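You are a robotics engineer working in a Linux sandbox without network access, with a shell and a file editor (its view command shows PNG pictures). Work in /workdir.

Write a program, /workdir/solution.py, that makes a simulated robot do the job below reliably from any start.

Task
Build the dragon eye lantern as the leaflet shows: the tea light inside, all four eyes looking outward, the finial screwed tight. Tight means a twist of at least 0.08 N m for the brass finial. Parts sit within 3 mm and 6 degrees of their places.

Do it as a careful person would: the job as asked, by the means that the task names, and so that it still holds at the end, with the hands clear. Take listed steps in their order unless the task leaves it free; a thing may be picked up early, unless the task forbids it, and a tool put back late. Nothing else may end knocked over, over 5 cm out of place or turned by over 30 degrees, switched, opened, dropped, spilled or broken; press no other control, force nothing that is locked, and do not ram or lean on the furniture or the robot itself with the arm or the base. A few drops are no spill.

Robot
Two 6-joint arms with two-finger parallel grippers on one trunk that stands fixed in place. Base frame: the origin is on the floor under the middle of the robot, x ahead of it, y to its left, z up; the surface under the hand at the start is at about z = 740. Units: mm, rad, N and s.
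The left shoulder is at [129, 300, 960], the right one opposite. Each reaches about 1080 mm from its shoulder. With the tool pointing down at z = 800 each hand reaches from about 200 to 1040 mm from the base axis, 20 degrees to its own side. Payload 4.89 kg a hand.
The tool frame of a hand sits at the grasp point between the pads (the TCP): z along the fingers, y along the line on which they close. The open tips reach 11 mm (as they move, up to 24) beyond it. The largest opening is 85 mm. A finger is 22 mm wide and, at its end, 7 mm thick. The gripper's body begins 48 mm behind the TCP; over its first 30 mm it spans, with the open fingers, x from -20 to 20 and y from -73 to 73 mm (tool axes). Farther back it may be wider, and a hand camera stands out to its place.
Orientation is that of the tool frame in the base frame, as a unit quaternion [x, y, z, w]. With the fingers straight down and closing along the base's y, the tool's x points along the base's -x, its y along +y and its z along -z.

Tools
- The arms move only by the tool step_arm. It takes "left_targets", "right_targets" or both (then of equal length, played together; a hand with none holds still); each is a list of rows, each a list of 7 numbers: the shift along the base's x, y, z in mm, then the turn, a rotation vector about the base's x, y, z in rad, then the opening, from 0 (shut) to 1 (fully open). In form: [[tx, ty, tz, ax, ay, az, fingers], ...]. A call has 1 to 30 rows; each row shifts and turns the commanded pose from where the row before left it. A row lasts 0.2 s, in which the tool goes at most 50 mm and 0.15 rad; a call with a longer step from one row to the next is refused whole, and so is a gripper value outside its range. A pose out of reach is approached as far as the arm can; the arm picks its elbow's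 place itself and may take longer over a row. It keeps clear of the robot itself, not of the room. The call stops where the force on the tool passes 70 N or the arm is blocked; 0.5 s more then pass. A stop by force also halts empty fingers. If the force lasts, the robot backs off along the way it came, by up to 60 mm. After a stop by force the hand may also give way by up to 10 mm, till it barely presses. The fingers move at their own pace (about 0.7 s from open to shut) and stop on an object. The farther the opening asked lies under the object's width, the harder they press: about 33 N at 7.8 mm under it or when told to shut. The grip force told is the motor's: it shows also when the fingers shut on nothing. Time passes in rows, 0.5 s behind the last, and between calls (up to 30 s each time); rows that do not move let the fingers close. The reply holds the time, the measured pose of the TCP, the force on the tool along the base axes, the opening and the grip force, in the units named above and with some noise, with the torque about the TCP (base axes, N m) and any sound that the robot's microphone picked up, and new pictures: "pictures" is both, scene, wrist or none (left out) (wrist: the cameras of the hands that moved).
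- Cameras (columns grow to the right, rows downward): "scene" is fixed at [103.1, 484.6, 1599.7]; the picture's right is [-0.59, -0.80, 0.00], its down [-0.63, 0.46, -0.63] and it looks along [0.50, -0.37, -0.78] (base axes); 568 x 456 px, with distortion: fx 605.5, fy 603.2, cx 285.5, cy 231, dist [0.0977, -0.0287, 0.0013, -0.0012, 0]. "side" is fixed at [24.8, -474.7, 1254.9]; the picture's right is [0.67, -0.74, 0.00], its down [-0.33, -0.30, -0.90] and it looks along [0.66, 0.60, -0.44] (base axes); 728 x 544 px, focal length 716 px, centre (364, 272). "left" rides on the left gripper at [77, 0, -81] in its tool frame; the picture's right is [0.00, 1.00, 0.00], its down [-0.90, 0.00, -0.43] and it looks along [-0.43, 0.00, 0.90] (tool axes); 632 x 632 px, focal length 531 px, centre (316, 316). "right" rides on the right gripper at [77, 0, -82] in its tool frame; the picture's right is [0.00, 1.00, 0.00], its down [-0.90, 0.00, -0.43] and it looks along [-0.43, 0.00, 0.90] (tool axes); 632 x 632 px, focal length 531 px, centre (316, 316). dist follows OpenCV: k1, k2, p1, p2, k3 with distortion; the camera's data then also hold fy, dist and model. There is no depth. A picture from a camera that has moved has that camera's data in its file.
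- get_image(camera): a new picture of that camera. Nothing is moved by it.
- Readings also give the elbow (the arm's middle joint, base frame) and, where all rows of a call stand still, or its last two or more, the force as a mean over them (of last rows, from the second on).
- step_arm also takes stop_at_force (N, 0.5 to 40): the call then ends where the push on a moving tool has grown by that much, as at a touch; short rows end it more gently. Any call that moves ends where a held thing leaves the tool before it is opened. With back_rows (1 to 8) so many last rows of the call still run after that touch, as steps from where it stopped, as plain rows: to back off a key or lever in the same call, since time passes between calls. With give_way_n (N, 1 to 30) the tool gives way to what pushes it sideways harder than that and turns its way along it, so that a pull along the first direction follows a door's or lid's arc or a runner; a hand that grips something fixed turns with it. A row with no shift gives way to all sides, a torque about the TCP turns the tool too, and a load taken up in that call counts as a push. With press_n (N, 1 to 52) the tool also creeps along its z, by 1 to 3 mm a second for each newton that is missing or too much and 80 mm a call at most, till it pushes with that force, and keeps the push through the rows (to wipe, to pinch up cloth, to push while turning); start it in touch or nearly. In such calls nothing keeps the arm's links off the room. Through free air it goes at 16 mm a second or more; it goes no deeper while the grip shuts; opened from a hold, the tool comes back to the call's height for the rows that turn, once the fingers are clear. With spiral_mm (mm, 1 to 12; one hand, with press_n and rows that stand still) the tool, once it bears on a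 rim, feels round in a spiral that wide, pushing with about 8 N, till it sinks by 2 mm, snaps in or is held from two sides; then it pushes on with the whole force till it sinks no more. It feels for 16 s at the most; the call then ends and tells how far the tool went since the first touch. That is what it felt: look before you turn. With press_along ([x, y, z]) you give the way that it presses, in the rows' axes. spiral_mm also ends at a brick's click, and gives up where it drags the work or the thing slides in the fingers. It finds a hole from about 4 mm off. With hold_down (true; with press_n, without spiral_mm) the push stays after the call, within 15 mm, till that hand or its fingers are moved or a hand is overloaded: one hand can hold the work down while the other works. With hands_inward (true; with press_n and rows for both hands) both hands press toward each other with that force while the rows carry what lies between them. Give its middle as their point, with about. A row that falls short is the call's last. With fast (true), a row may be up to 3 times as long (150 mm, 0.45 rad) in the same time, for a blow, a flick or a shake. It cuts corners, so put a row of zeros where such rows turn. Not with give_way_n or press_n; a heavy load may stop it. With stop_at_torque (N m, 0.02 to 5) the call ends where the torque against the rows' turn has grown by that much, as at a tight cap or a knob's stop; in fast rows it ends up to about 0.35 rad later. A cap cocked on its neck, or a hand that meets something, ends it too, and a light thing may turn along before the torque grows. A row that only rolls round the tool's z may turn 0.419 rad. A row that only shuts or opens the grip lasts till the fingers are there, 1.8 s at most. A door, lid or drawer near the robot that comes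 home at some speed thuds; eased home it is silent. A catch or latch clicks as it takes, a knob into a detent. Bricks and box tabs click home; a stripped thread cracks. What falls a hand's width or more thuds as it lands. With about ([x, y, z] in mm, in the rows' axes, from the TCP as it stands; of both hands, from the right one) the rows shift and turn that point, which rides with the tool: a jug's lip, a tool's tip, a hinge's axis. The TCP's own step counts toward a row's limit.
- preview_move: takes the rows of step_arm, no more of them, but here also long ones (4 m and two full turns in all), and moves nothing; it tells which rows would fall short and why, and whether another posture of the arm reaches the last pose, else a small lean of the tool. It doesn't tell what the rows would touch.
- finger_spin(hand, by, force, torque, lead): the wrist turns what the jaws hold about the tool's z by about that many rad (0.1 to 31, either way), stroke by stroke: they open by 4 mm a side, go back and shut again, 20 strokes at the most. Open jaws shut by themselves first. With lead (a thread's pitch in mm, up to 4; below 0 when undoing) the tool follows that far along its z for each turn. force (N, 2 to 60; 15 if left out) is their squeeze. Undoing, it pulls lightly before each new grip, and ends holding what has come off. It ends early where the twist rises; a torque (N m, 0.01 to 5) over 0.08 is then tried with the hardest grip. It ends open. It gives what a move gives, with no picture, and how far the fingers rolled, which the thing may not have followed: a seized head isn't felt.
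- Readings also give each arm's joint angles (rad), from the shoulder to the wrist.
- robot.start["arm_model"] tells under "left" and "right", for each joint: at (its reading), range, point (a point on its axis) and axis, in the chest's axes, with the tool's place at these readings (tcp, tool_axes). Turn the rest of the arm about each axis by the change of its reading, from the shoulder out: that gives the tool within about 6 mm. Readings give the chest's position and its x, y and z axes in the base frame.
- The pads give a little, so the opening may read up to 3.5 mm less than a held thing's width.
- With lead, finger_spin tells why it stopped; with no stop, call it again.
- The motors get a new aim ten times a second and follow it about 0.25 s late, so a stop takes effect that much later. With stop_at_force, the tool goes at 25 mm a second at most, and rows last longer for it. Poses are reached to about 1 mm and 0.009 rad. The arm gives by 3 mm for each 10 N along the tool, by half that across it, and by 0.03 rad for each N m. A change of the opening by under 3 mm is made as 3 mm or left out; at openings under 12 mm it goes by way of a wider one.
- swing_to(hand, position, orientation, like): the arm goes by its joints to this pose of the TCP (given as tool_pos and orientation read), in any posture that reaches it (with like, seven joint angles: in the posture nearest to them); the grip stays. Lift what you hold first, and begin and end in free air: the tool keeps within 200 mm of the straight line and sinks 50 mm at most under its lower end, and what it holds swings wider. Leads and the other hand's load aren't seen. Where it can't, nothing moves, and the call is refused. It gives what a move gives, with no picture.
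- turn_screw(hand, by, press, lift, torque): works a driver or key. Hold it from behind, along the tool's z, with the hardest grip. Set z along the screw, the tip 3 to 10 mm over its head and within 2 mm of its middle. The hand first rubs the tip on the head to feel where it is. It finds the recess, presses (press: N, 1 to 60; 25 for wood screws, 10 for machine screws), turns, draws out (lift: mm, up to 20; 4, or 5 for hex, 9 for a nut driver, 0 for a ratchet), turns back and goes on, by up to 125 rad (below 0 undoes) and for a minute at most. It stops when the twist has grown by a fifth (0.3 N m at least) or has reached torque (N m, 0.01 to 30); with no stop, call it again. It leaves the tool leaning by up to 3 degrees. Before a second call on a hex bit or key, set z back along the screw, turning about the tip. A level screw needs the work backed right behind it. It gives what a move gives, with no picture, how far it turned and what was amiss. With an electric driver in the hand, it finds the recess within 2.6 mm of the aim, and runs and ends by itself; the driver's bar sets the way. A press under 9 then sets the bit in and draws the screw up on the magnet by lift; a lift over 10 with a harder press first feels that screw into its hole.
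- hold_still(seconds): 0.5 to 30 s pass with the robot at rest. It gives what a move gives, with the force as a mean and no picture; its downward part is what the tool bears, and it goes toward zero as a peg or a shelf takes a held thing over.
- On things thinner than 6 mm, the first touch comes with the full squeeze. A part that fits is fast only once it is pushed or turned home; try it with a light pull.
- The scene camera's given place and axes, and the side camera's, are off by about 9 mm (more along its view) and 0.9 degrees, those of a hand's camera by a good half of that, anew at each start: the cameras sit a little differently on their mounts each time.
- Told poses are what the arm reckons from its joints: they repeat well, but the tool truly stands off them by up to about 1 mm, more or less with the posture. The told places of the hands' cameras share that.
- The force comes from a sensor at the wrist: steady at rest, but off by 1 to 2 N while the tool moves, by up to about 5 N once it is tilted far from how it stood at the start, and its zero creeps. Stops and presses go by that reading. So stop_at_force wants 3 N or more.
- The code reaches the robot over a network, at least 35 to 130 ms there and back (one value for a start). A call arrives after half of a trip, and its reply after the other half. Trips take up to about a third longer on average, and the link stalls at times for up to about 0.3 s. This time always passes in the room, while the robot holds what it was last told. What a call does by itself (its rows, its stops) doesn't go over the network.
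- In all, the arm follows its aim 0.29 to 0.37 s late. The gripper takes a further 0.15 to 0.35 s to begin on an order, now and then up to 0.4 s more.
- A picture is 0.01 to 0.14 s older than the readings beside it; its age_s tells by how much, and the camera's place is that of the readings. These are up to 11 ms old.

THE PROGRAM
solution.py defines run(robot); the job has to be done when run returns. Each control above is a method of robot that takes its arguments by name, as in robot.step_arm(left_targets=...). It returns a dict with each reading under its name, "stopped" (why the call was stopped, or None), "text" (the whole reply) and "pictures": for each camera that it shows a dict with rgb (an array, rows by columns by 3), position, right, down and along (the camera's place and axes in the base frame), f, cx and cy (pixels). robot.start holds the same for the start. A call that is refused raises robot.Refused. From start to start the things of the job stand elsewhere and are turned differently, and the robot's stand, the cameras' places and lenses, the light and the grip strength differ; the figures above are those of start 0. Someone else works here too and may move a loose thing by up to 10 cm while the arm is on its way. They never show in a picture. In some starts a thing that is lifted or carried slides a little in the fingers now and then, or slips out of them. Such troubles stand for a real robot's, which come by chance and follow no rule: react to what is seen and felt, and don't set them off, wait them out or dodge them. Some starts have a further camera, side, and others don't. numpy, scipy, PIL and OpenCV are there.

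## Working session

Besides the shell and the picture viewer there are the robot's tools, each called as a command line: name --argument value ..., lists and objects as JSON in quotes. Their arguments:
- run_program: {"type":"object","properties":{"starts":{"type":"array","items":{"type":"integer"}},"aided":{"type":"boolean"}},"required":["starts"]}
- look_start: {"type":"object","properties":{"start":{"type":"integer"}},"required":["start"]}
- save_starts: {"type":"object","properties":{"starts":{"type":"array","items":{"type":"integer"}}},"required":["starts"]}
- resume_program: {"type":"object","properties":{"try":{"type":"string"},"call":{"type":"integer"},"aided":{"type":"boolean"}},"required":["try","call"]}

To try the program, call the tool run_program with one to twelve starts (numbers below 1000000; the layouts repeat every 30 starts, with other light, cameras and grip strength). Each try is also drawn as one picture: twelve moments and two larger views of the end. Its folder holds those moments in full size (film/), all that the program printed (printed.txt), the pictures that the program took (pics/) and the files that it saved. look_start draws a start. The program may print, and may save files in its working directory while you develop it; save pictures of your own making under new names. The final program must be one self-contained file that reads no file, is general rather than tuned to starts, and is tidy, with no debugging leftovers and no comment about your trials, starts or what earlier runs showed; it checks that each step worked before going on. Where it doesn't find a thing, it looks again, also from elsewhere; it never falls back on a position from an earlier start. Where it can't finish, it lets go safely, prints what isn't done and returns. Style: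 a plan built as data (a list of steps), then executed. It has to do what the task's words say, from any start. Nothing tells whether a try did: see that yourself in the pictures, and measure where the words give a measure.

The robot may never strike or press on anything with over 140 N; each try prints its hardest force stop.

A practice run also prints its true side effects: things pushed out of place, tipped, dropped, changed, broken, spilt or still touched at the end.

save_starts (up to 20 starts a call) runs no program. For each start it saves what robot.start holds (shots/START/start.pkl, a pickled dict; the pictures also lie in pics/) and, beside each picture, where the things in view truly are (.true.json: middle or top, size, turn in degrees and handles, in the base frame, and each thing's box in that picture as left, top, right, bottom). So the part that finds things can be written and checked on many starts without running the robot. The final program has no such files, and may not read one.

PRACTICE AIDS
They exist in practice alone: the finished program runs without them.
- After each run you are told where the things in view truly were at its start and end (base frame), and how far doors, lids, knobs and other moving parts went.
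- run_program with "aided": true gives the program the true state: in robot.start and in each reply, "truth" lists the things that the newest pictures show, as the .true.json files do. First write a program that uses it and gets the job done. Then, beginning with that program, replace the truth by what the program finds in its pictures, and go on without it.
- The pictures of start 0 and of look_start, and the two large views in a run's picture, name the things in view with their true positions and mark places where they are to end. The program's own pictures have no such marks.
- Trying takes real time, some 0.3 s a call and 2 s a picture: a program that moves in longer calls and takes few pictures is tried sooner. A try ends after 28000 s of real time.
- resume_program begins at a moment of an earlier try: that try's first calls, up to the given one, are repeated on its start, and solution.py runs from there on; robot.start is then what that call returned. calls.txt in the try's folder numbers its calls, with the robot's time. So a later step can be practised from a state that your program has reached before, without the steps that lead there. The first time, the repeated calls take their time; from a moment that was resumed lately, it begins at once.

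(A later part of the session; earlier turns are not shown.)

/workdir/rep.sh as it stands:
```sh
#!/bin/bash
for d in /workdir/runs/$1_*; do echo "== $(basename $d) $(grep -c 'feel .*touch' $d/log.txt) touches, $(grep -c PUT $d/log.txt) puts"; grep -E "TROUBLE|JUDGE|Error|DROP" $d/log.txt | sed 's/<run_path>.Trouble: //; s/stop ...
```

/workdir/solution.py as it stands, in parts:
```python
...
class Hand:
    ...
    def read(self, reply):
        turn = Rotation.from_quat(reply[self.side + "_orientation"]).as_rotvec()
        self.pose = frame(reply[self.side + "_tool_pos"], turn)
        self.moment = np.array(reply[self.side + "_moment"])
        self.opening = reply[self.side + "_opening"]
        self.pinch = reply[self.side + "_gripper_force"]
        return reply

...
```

run_program --starts '[155,156,157,159,160,161,162,163]' --aided true

```text
start 155: the program ran to its end; ended at 913 s after 526 calls; force stops 0; side effects: none; picture: runs/065_start155/film.png
truly, at the start (base frame, mm): lantern base middle [532.0, 196.0, 754.0], turned -173.0 degrees; electric tea light middle [681.0, 69.0, 761.0], turned 97.0 degrees; grooved post middle [461.0, 5.0, 802.0], turned -79.0 degrees; eye pane middle [495.0, 437.0, 793.0], turned -114.0 degrees; grooved post middle [508.0, 14.0, 802.0], turned -79.0 degrees; eye pane middle [540.0, 417.0, 793.0], turned -114.0 degrees; grooved post middle [555.0, 23.0, 802.0], turned -79.0 degrees; eye pane middle [586.0, 396.0, 793.0], turned -114.0 degrees; grooved post middle [602.0, 32.0, 802.0], turned -79.0 degrees; eye pane middle [632.0, 376.0, 793.0], turned -114.0 degrees; lantern roof middle [649.0, -165.0, 772.0], turned 68.0 degrees; brass finial middle [429.0, 199.0, 755.0], turned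 0.0 degrees; post holder middle [531.0, 19.0, 753.0], turned -79.0 degrees; pane holder middle [568.0, 404.0, 753.0], turned -114.0 degrees; leaflet middle [877.0, 149.0, 873.0], turned -85.0 degrees; spacer pillar middle [530.0, -315.0, 776.0], turned -90.0 degrees
truly, at the end (base frame, mm): lantern base middle [532.0, 196.0, 754.0], turned -173.0 degrees; grooved post middle [569.0, 243.0, 802.0], turned -84.0 degrees; grooved post middle [486.0, 233.0, 802.0], turned -84.0 degrees; eye pane middle [578.0, 201.0, 809.0], turned 97.0 degrees; grooved post middle [579.0, 160.0, 802.0], turned -83.0 degrees; eye pane middle [537.0, 151.0, 809.0], turned 6.0 degrees; grooved post middle [496.0, 150.0, 802.0], turned -84.0 degrees; eye pane middle [487.0, 192.0, 809.0], turned -83.0 degrees; lantern roof middle [532.0, 197.0, 876.0], turned 96.0 degrees; brass finial middle [532.0, 197.0, 914.0], turned -68.0 degrees; post holder middle [531.0, 19.0, 753.0], turned -79.0 degrees; thick washer middle [478.0, -444.0, 759.0], turned -90.0 degrees; pane holder middle [568.0, 404.0, 753.0], turned -114.0 degrees; thick washer middle [478.0, -398.0, 759.0], turned -90.0 degrees; centring pin middle [530.0, -435.0, 768.0], turned -90.0 degrees; nylon bush middle [478.0, -352.0, 761.0], turned -90.0 degrees
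(test drop of the finial)
Trouble: the finial slipped out of the fingers.
The lantern is built; the finial took a twist of 0.22 N m.

start 156: the program ran to its end; ended at 931 s after 465 calls; force stops 0; side effects: none; picture: runs/065_start156/film.png
truly, at the start (base frame, mm): lantern base middle [554.0, 111.0, 754.0], turned 159.0 degrees; electric tea light middle [482.0, -194.0, 761.0], turned -114.0 degrees; grooved post middle [511.0, -45.0, 802.0], turned -85.0 degrees; eye pane middle [500.0, 279.0, 793.0], turned -67.0 degrees; grooved post middle [559.0, -41.0, 802.0], turned -85.0 degrees; eye pane middle [546.0, 299.0, 793.0], turned -67.0 degrees; grooved post middle [607.0, -36.0, 802.0], turned -85.0 degrees; eye pane middle [591.0, 319.0, 793.0], turned -67.0 degrees; grooved post middle [655.0, -32.0, 802.0], turned -85.0 degrees; eye pane middle [637.0, 339.0, 793.0], turned -67.0 degrees; lantern roof middle [621.0, -169.0, 772.0], turned 176.0 degrees; brass finial middle [498.0, 436.0, 755.0], turned 103.0 degrees; post holder middle [583.0, -38.0, 753.0], turned -85.0 degrees; pane holder middle [574.0, 311.0, 753.0], turned -67.0 degrees; spacer pillar middle [580.0, -365.0, 776.0], turned -90.0 degrees; nylon bush middle [528.0, -356.0, 761.0], turned -90.0 degrees
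truly, at the end (base frame, mm): lantern base middle [554.0, 111.0, 754.0], turned 159.0 degrees; grooved post middle [578.0, 57.0, 802.0], turned -111.0 degrees; eye pane middle [537.0, 69.0, 809.0], turned -21.0 degrees; grooved post middle [500.0, 87.0, 802.0], turned -111.0 degrees; grooved post middle [608.0, 136.0, 802.0], turned -111.0 degrees; eye pane middle [597.0, 95.0, 809.0], turned 69.0 degrees; grooved post middle [529.0, 166.0, 802.0], turned -111.0 degrees; eye pane middle [511.0, 128.0, 809.0], turned -111.0 degrees; lantern roof middle [553.0, 111.0, 876.0], turned 159.0 degrees; brass finial middle [553.0, 111.0, 914.0], turned 69.0 degrees; post holder middle [583.0, -38.0, 753.0], turned -85.0 degrees; leaflet middle [826.0, 90.0, 873.0], turned -95.0 degrees; pane holder middle [573.0, 311.0, 753.0], turned -67.0 degrees; thick washer middle [528.0, -494.0, 759.0], turned -90.0 degrees; thick washer middle [528.0, -448.0, 759.0], turned -90.0 degrees; nylon bush middle [528.0, -402.0, 761.0], turned -90.0 degrees
(test drop of the finial)
Trouble: the finial slipped out of the fingers.
The lantern is built; the finial took a twist of 0.18 N m.

start 157: the program ran to its end; ended at 1070 s after 524 calls; force stops 0; side effects: none; picture: runs/065_start157/film.png
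truly, at the start (base frame, mm): lantern base middle [650.0, 119.0, 754.0], turned -122.0 degrees; electric tea light middle [698.0, -86.0, 761.0], turned 126.0 degrees; grooved post middle [481.0, -31.0, 802.0], turned -95.0 degrees; eye pane middle [556.0, 320.0, 793.0], turned -78.0 degrees; grooved post middle [529.0, -35.0, 802.0], turned -95.0 degrees; eye pane middle [605.0, 331.0, 793.0], turned -78.0 degrees; grooved post middle [576.0, -39.0, 802.0], turned -95.0 degrees; eye pane middle [654.0, 341.0, 793.0], turned -78.0 degrees; grooved post middle [624.0, -43.0, 802.0], turned -95.0 degrees; eye pane middle [703.0, 352.0, 793.0], turned -78.0 degrees; lantern roof middle [638.0, -235.0, 772.0], turned -152.0 degrees; brass finial middle [504.0, 157.0, 755.0], turned -80.0 degrees; post holder middle [552.0, -37.0, 753.0], turned -95.0 degrees; pane holder middle [635.0, 337.0, 753.0], turned -78.0 degrees; spacer pillar middle [530.0, -365.0, 776.0], turned -90.0 degrees; nylon bush middle [478.0, -356.0, 761.0], turned -90.0 degrees
truly, at the end (base frame, mm): lantern base middle [650.0, 119.0, 754.0], turned -125.0 degrees; grooved post middle [660.0, 61.0, 802.0], turned -124.0 degrees; eye pane middle [624.0, 81.0, 809.0], turned -35.0 degrees; grooved post middle [591.0, 108.0, 802.0], turned -125.0 degrees; grooved post middle [708.0, 130.0, 802.0], turned -125.0 degrees; eye pane middle [687.0, 93.0, 809.0], turned 55.0 degrees; lantern roof middle [650.0, 119.0, 877.0], turned -125.0 degrees; brass finial middle [650.0, 119.0, 914.0], turned 46.0 degrees; leaflet middle [879.0, 120.0, 873.0], turned -86.0 degrees; post holder middle [552.0, -37.0, 753.0], turned -95.0 degrees; thick washer middle [478.0, -494.0, 759.0], turned -90.0 degrees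; thick washer middle [478.0, -448.0, 759.0], turned -90.0 degrees; nylon bush middle [478.0, -402.0, 761.0], turned -90.0 degrees; centring pin middle [530.0, -485.0, 768.0], turned -90.0 degrees; pane holder middle [635.0, 337.0, 753.0], turned -78.0 degrees; spacer pillar middle [530.0, -425.0, 776.0], turned -90.0 degrees
(test: finial taken high)
Trouble: the finial has slid too far down the fingers.
(test drop of the finial)
Trouble: the finial slipped out of the fingers.
The lantern is built; the finial took a twist of 0.21 N m.

start 159: the program ran to its end; ended at 895 s after 440 calls; force stops 0; side effects: none; picture: runs/065_start159/film.png
truly, at the start (base frame, mm): lantern base middle [481.0, 170.0, 754.0], turned -66.0 degrees; electric tea light middle [452.0, 0.0, 761.0], turned -98.0 degrees; grooved post middle [528.0, 18.0, 802.0], turned -91.0 degrees; eye pane middle [503.0, 422.0, 793.0], turned -110.0 degrees; grooved post middle [576.0, 18.0, 802.0], turned -91.0 degrees; eye pane middle [550.0, 404.0, 793.0], turned -110.0 degrees; grooved post middle [624.0, 17.0, 802.0], turned -91.0 degrees; eye pane middle [596.0, 387.0, 793.0], turned -110.0 degrees; grooved post middle [672.0, 17.0, 802.0], turned -91.0 degrees; eye pane middle [643.0, 369.0, 793.0], turned -110.0 degrees; lantern roof middle [708.0, -144.0, 772.0], turned -33.0 degrees; brass finial middle [638.0, 255.0, 755.0], turned -45.0 degrees; post holder middle [600.0, 18.0, 753.0], turned -91.0 degrees; pane holder middle [578.0, 394.0, 753.0], turned -110.0 degrees; spacer pillar middle [530.0, -315.0, 776.0], turned -90.0 degrees; nylon bush middle [478.0, -306.0, 761.0], turned -90.0 degrees
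truly, at the end (base frame, mm): lantern base middle [481.0, 170.0, 754.0], turned -66.0 degrees; grooved post middle [536.0, 148.0, 802.0], turned -66.0 degrees; eye pane middle [500.0, 128.0, 809.0], turned 24.0 degrees; lantern roof middle [481.0, 169.0, 877.0], turned 23.0 degrees; brass finial middle [481.0, 169.0, 914.0], turned -63.0 degrees; post holder middle [600.0, 18.0, 753.0], turned -91.0 degrees; thick washer middle [478.0, -444.0, 759.0], turned -90.0 degrees; thick washer middle [478.0, -398.0, 759.0], turned -90.0 degrees; centring pin middle [530.0, -435.0, 768.0], turned -90.0 degrees; nylon bush middle [478.0, -352.0, 761.0], turned -90.0 degrees; spacer pillar middle [530.0, -375.0, 776.0], turned -90.0 degrees; pane holder middle [578.0, 394.0, 753.0], turned -110.0 degrees; bridge bar middle [425.0, -620.0, 744.0], turned -88.0 degrees; nylon bush middle [478.0, -306.0, 761.0], turned -90.0 degrees; spacer pillar middle [530.0, -315.0, 776.0], turned -90.0 degrees; puppet eyeball middle [607.0, -420.0, 767.0], turned -90.0 degrees
(test drop of the finial)
Trouble: the finial slipped out of the fingers.
The lantern is built; the finial took a twist of 0.28 N m.

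start 160: the program ran to its end; ended at 922 s after 464 calls; force stops 0; side effects: none; picture: runs/065_start160/film.png
truly, at the start (base frame, mm): lantern base middle [613.0, 218.0, 754.0], turned -54.0 degrees; electric tea light middle [441.0, 83.0, 761.0], turned -114.0 degrees; grooved post middle [508.0, 86.0, 802.0], turned -93.0 degrees; eye pane middle [422.0, 399.0, 793.0], turned -82.0 degrees; grooved post middle [555.0, 84.0, 802.0], turned -93.0 degrees; eye pane middle [471.0, 406.0, 793.0], turned -82.0 degrees; grooved post middle [603.0, 81.0, 802.0], turned -93.0 degrees; eye pane middle [521.0, 413.0, 793.0], turned -82.0 degrees; grooved post middle [651.0, 79.0, 802.0], turned -93.0 degrees; eye pane middle [571.0, 420.0, 793.0], turned -82.0 degrees; lantern roof middle [588.0, -46.0, 772.0], turned 28.0 degrees; brass finial middle [460.0, 504.0, 755.0], turned -91.0 degrees; post holder middle [579.0, 83.0, 753.0], turned -93.0 degrees; pane holder middle [502.0, 411.0, 753.0], turned -82.0 degrees; leaflet middle [842.0, 116.0, 873.0], turned -81.0 degrees; spacer pillar middle [530.0, -265.0, 776.0], turned -90.0 degrees
truly, at the end (base frame, mm): lantern base middle [613.0, 218.0, 754.0], turned -54.0 degrees; grooved post middle [604.0, 160.0, 802.0], turned -144.0 degrees; grooved post middle [554.0, 228.0, 802.0], turned -54.0 degrees; eye pane middle [576.0, 191.0, 809.0], turned -54.0 degrees; grooved post middle [672.0, 209.0, 802.0], turned -54.0 degrees; eye pane middle [639.0, 181.0, 809.0], turned 35.0 degrees; lantern roof middle [613.0, 218.0, 877.0], turned 125.0 degrees; brass finial middle [613.0, 218.0, 914.0], turned 96.0 degrees; post holder middle [579.0, 83.0, 753.0], turned -93.0 degrees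; leaflet middle [842.0, 116.0, 873.0], turned -81.0 degrees; thick washer middle [478.0, -394.0, 759.0], turned -90.0 degrees; pane holder middle [501.0, 411.0, 753.0], turned -82.0 degrees; bridge bar middle [425.0, -570.0, 744.0], turned -88.0 degrees; centring pin middle [530.0, -385.0, 768.0], turned -90.0 degrees; thick washer middle [478.0, -348.0, 759.0], turned -90.0 degrees; spacer pillar middle [530.0, -325.0, 776.0], turned -90.0 degrees
(test: finial taken high)
Trouble: the finial has slid too far down the fingers.
(test drop of the finial)
Trouble: the finial slipped out of the fingers.
The lantern is built; the finial took a twist of 0.17 N m.

start 161: the program ran to its end; ended at 852 s after 407 calls; force stops 0; side effects: none; picture: runs/065_start161/film.png
truly, at the start (base frame, mm): lantern base middle [648.0, 247.0, 754.0], turned 131.0 degrees; electric tea light middle [518.0, -122.0, 761.0], turned -38.0 degrees; grooved post middle [581.0, 53.0, 802.0], turned -104.0 degrees; eye pane middle [481.0, 428.0, 793.0], turned -85.0 degrees; grooved post middle [627.0, 42.0, 802.0], turned -104.0 degrees; eye pane middle [531.0, 432.0, 793.0], turned -85.0 degrees; grooved post middle [674.0, 30.0, 802.0], turned -104.0 degrees; eye pane middle [581.0, 436.0, 793.0], turned -85.0 degrees; grooved post middle [721.0, 19.0, 802.0], turned -104.0 degrees; eye pane middle [631.0, 440.0, 793.0], turned -85.0 degrees; lantern roof middle [629.0, -102.0, 772.0], turned -80.0 degrees; brass finial middle [801.0, 197.0, 755.0], turned -110.0 degrees; post holder middle [651.0, 36.0, 753.0], turned -104.0 degrees; pane holder middle [561.0, 434.0, 753.0], turned -85.0 degrees; spacer pillar middle [630.0, -265.0, 776.0], turned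 -90.0 degrees; nylon bush middle [578.0, -256.0, 761.0], turned -90.0 degrees
truly, at the end (base frame, mm): lantern base middle [649.0, 247.0, 754.0], turned 131.0 degrees; grooved post middle [644.0, 187.0, 802.0], turned -140.0 degrees; grooved post middle [589.0, 251.0, 802.0], turned -50.0 degrees; eye pane middle [614.0, 217.0, 809.0], turned -50.0 degrees; grooved post middle [708.0, 242.0, 802.0], turned -49.0 degrees; eye pane middle [678.0, 212.0, 809.0], turned 40.0 degrees; lantern roof middle [649.0, 246.0, 876.0], turned -50.0 degrees; brass finial middle [649.0, 246.0, 914.0], turned -141.0 degrees; pane holder middle [561.0, 434.0, 753.0], turned -85.0 degrees; post holder middle [651.0, 36.0, 753.0], turned -104.0 degrees; leaflet middle [958.0, 171.0, 873.0], turned -85.0 degrees; bridge bar middle [525.0, -570.0, 744.0], turned -88.0 degrees; thick washer middle [578.0, -394.0, 759.0], turned -90.0 degrees; thick washer middle [578.0, -348.0, 759.0], turned -90.0 degrees; centring pin middle [630.0, -385.0, 768.0], turned -90.0 degrees; nylon bush middle [578.0, -302.0, 761.0], turned -90.0 degrees
(test: finial taken high)
Trouble: the finial has slid too far down the fingers.
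(test drop of the finial)
Trouble: the finial slipped out of the fingers.
The lantern is built; the finial took a twist of 0.21 N m.

start 162: the program ran to its end; ended at 959 s after 497 calls; force stops 0; side effects: none; picture: runs/065_start162/film.png
truly, at the start (base frame, mm): lantern base middle [677.0, 143.0, 754.0], turned -2.0 degrees; electric tea light middle [584.0, -56.0, 761.0], turned 14.0 degrees; grooved post middle [667.0, 26.0, 802.0], turned -121.0 degrees; eye pane middle [611.0, 305.0, 793.0], turned -83.0 degrees; grooved post middle [708.0, 1.0, 802.0], turned -121.0 degrees; eye pane middle [661.0, 311.0, 793.0], turned -83.0 degrees; grooved post middle [749.0, -24.0, 802.0], turned -121.0 degrees; eye pane middle [711.0, 318.0, 793.0], turned -83.0 degrees; grooved post middle [790.0, -49.0, 802.0], turned -121.0 degrees; eye pane middle [760.0, 324.0, 793.0], turned -83.0 degrees; lantern roof middle [784.0, -193.0, 772.0], turned 161.0 degrees; brass finial middle [831.0, 339.0, 755.0], turned 158.0 degrees; pane holder middle [691.0, 315.0, 753.0], turned -83.0 degrees; post holder middle [729.0, -11.0, 753.0], turned -121.0 degrees; nylon bush middle [628.0, -356.0, 761.0], turned -90.0 degrees; spacer pillar middle [680.0, -365.0, 776.0], turned -90.0 degrees
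truly, at the end (base frame, mm): lantern base middle [677.0, 143.0, 754.0], turned -2.0 degrees; grooved post middle [721.0, 183.0, 802.0], turned -92.0 degrees; eye pane middle [676.0, 97.0, 809.0], turned -2.0 degrees; grooved post middle [637.0, 186.0, 802.0], turned -92.0 degrees; grooved post middle [717.0, 99.0, 802.0], turned -92.0 degrees; eye pane middle [631.0, 144.0, 809.0], turned -93.0 degrees; grooved post middle [633.0, 102.0, 802.0], turned -92.0 degrees; eye pane middle [723.0, 141.0, 809.0], turned 88.0 degrees; lantern roof middle [677.0, 142.0, 877.0], turned 178.0 degrees; brass finial middle [677.0, 142.0, 914.0], turned -167.0 degrees; post holder middle [729.0, -11.0, 753.0], turned -121.0 degrees; pane holder middle [691.0, 315.0, 753.0], turned -83.0 degrees; leaflet middle [1017.0, 134.0, 873.0], turned -106.0 degrees; thick washer middle [628.0, -494.0, 759.0], turned -90.0 degrees; thick washer middle [628.0, -448.0, 759.0], turned -90.0 degrees; nylon bush middle [628.0, -402.0, 761.0], turned -90.0 degrees
(test: finial taken high)
Trouble: the finial has slid too far down the fingers.
(test drop of the finial)
Trouble: the finial slipped out of the fingers.
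The lantern is built; the finial took a twist of 0.18 N m.

start 163: the program ran to its end; ended at 1031 s after 549 calls; force stops 0; side effects: none; picture: runs/065_start163/film.png
truly, at the start (base frame, mm): lantern base middle [596.0, 119.0, 754.0], turned -84.0 degrees; electric tea light middle [572.0, -167.0, 761.0], turned 74.0 degrees; grooved post middle [581.0, -28.0, 802.0], turned -94.0 degrees; eye pane middle [557.0, 354.0, 793.0], turned -101.0 degrees; grooved post middle [629.0, -32.0, 802.0], turned -94.0 degrees; eye pane middle [607.0, 344.0, 793.0], turned -101.0 degrees; grooved post middle [677.0, -35.0, 802.0], turned -94.0 degrees; eye pane middle [656.0, 335.0, 793.0], turned -101.0 degrees; grooved post middle [725.0, -39.0, 802.0], turned -94.0 degrees; eye pane middle [705.0, 325.0, 793.0], turned -101.0 degrees; lantern roof middle [810.0, -167.0, 772.0], turned -1.0 degrees; brass finial middle [712.0, 197.0, 755.0], turned 105.0 degrees; post holder middle [653.0, -34.0, 753.0], turned -94.0 degrees; pane holder middle [637.0, 338.0, 753.0], turned -101.0 degrees; nylon bush middle [578.0, -356.0, 761.0], turned -90.0 degrees; spacer pillar middle [630.0, -365.0, 776.0], turned -90.0 degrees
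truly, at the end (base frame, mm): lantern base middle [596.0, 119.0, 754.0], turned -84.0 degrees; grooved post middle [550.0, 157.0, 802.0], turned -84.0 degrees; eye pane middle [600.0, 73.0, 809.0], turned 6.0 degrees; grooved post middle [642.0, 81.0, 802.0], turned -85.0 degrees; grooved post middle [558.0, 73.0, 802.0], turned -85.0 degrees; eye pane middle [550.0, 115.0, 809.0], turned -84.0 degrees; lantern roof middle [595.0, 119.0, 877.0], turned 5.0 degrees; brass finial middle [595.0, 119.0, 914.0], turned -174.0 degrees; post holder middle [653.0, -34.0, 753.0], turned -94.0 degrees; leaflet middle [879.0, 194.0, 873.0], turned -94.0 degrees; pane holder middle [636.0, 338.0, 753.0], turned -101.0 degrees; thick washer middle [578.0, -494.0, 759.0], turned -90.0 degrees; thick washer middle [578.0, -448.0, 759.0], turned -90.0 degrees; nylon bush middle [578.0, -402.0, 761.0], turned -90.0 degrees; nylon bush middle [578.0, -356.0, 761.0], turned -90.0 degrees; centring pin middle [630.0, -485.0, 768.0], turned -90.0 degrees
(test: finial taken high)
Trouble: the finial has slid too far down the fingers.
(test drop of the finial)
Trouble: the finial slipped out of the fingers.
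The lantern is built; the finial took a twist of 0.21 N m.
```

```bash
cd /workdir && cp solution_046.py solution.py; cp -r src src_065; ./rep.sh 065; cat src/[a-z]_*.py > /tmp/clean.py; awk 'length>120' /tmp/clean.py; python -m pyflakes /tmp/clean.py 2>&1 | head; python - <<'EOF'
import ast,re,collections
s=open('/tmp/clean.py').read();t=ast.parse(s)
names=[]
for n in ast.walk(t):
    if isinstance(n,(ast.FunctionDef,ast.ClassDef)): names.append(n.name)
for n in t.body:
    if isinstance(n,ast.Assign):
        for x in ast.walk(n.targets[0]):
            if isinstance(x,ast.Name): names.append(x.id)
for n in ast.walk(t):
    if isinstance(n,ast.Attribute) and isinstance(n.ctx,ast.Store): names.append(n.attr)
print([n for n in set(names) if len(re.findall(r'\b'+n+r'\b',s))<2])
print(len(s.splitlines()),[l for l in s.splitlines() if 'print(' in l or 'open(' in l or 'truth' in l])
EOF
```

```text
== 065_start155 13 touches, 11 puts
      1 DROP finial at 0.91 [422.53 198.64 856.62] rot [-0.79 13.48  4.19]
      1 TROUBLE the finial slipped out of the fingers n132 e0.82 t0.82 c0.71
      1 JUDGE light 1.1/0/0, post 0.5/-1/0, post 0.9/-1/0, post 0.6/0/0, post 1.0/-1/0, pane 2.1/0/0, pane 2.1/0/0, pane 1.2/-1/0, pane 1.8/0/0, roof 1.1/-1/0, inial 1.4/-0/0 cpu=104
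== 065_start156 13 touches, 11 puts
      1 DROP finial at 0.94 [494.72 433.63 860.95] rot [-1.52  8.27 21.7 ]
      1 TROUBLE the finial slipped out of the fingers n109 e0.87 t0.79 c0.78
      1 JUDGE light 1.1/-0/0, post 0.3/-0/0, post 0.3/0/0, post 0.9/-0/0, post 1.1/0/0, pane 1.4/0/0, pane 1.7/0/0, pane 1.7/0/0, pane 2.1/0/0, roof 1.1/0/0, inial 1.4/-0/0 cpu=98
== 065_start157 14 touches, 12 puts
      1 TROUBLE the finial has slid too far down the fingers n98 e0.80 t0.77 c0.65
      1 DROP finial at 0.47 [434.07 260.23 800.88] rot [ 0.12 14.42  0.  ]
      1 TROUBLE the finial slipped out of the fingers n95 e0.79 t0.86 c0.76
      1 JUDGE light 0.5/-0/0, post 0.6/1/0, post 0.9/0/0, post 0.8/0/0, post 0.9/0/0, pane 1.9/0/0, pane 1.0/1/0, pane 1.0/0/0, pane 1.9/0/0, roof 0.5/0/0, inial 1.0/0/0 cpu=196
== 065_start159 13 touches, 11 puts
      1 DROP finial at 0.70 [635.57 255.63 828.59] rot [0.01 6.87 0.57]
      1 TROUBLE the finial slipped out of the fingers n102 e0.90 t0.82 c0.66
      1 JUDGE light 0.5/-0/0, post 0.5/0/0, post 0.6/0/0, post 0.8/0/0, post 0.6/0/0, pane 1.6/0/0, pane 1.6/0/0, pane 1.9/0/0, pane 1.9/0/0, roof 1.1/-1/0, inial 1.4/-0/0 cpu=91
== 065_start160 14 touches, 12 puts
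      1 TROUBLE the finial has slid too far down the fingers n106 e0.91 t0.86 c0.78
      1 DROP finial at 0.84 [708.72 419.5  847.07] rot [-0.36  3.18 14.94]
      1 TROUBLE the finial slipped out of the fingers n111 e0.91 t0.86 c0.75
      1 JUDGE light 0.5/-0/0, post 0.4/0/0, post 0.7/0/0, post 0.8/0/0, post 0.4/0/0, pane 1.3/-1/0, pane 1.3/-1/0, pane 1.6/0/0, pane 1.3/-1/0, roof 0.5/-1/0, inial 1.0/-0/0 cpu=134
== 065_start161 12 touches, 12 puts
      1 TROUBLE the finial has slid too far down the fingers n96 e0.93 t0.90 c0.71
      1 DROP finial at 0.75 [764.28 438.39 836.25] rot [-1.95 13.28 15.08]
      1 TROUBLE the finial slipped out of the fingers n101 e0.92 t0.87 c0.72
      1 JUDGE light 1.1/0/0, post 0.3/-1/0, post 1.1/-1/0, post 0.8/-1/0, post 0.9/0/0, pane 1.2/-1/0, pane 1.6/-1/0, pane 1.9/-1/0, pane 1.6/-1/0, roof 1.1/-1/0, inial 1.4/-0/0 cpu=99
== 065_start162 15 touches, 12 puts
      1 TROUBLE the finial has slid too far down the fingers n97 e0.90 t0.88 c0.63
      1 DROP finial at 0.74 [ 619.42 -169.43  835.47] rot [  0.09   0.57 -30.16]
      1 TROUBLE the finial slipped out of the fingers n109 e0.75 t0.73 c0.61
      1 JUDGE light 1.1/0/0, post 0.8/0/0, post 0.7/0/0, post 0.8/0/0, post 0.7/0/0, pane 1.9/0/0, pane 1.0/0/0, pane 1.9/-1/0, pane 1.9/0/0, roof 1.1/0/0, inial 1.4/-0/0 cpu=100
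== 065_start163 15 touches, 12 puts
      1 TROUBLE the finial has slid too far down the fingers n109 e0.89 t0.89 c0.64
      1 DROP finial at 0.61 [498.03 240.28 818.69] rot [  0.61   4.83 -14.94]
      1 TROUBLE the finial slipped out of the fingers n115 e0.86 t0.85 c0.70
      1 JUDGE light 0.5/-0/0, post 0.4/-1/0, post 0.6/0/0, post 0.6/-1/0, post 0.6/-1/0, pane 1.1/0/0, pane 2.1/0/0, pane 1.2/0/0, pane 2.1/0/0, roof 1.1/-1/0, inial 1.4/-0/0 cpu=133
python3.13: No module named pyflakes
['run']
1682 ['                return print(f"The lantern is built; the finial took a twist of {self.twist:.2f} N m.")', '                print(f"Trouble: {trouble}.")', '        print("Not done:", ", ".join(step.part.name for step in self.open_steps()))']
```

```bash
cd /workdir && cp /tmp/clean.py solution.py && cp solution.py solution_066.py && md5sum solution.py
```

```text
a1e80a2254fbd6f93cbbd7af0697119d  solution.py
```

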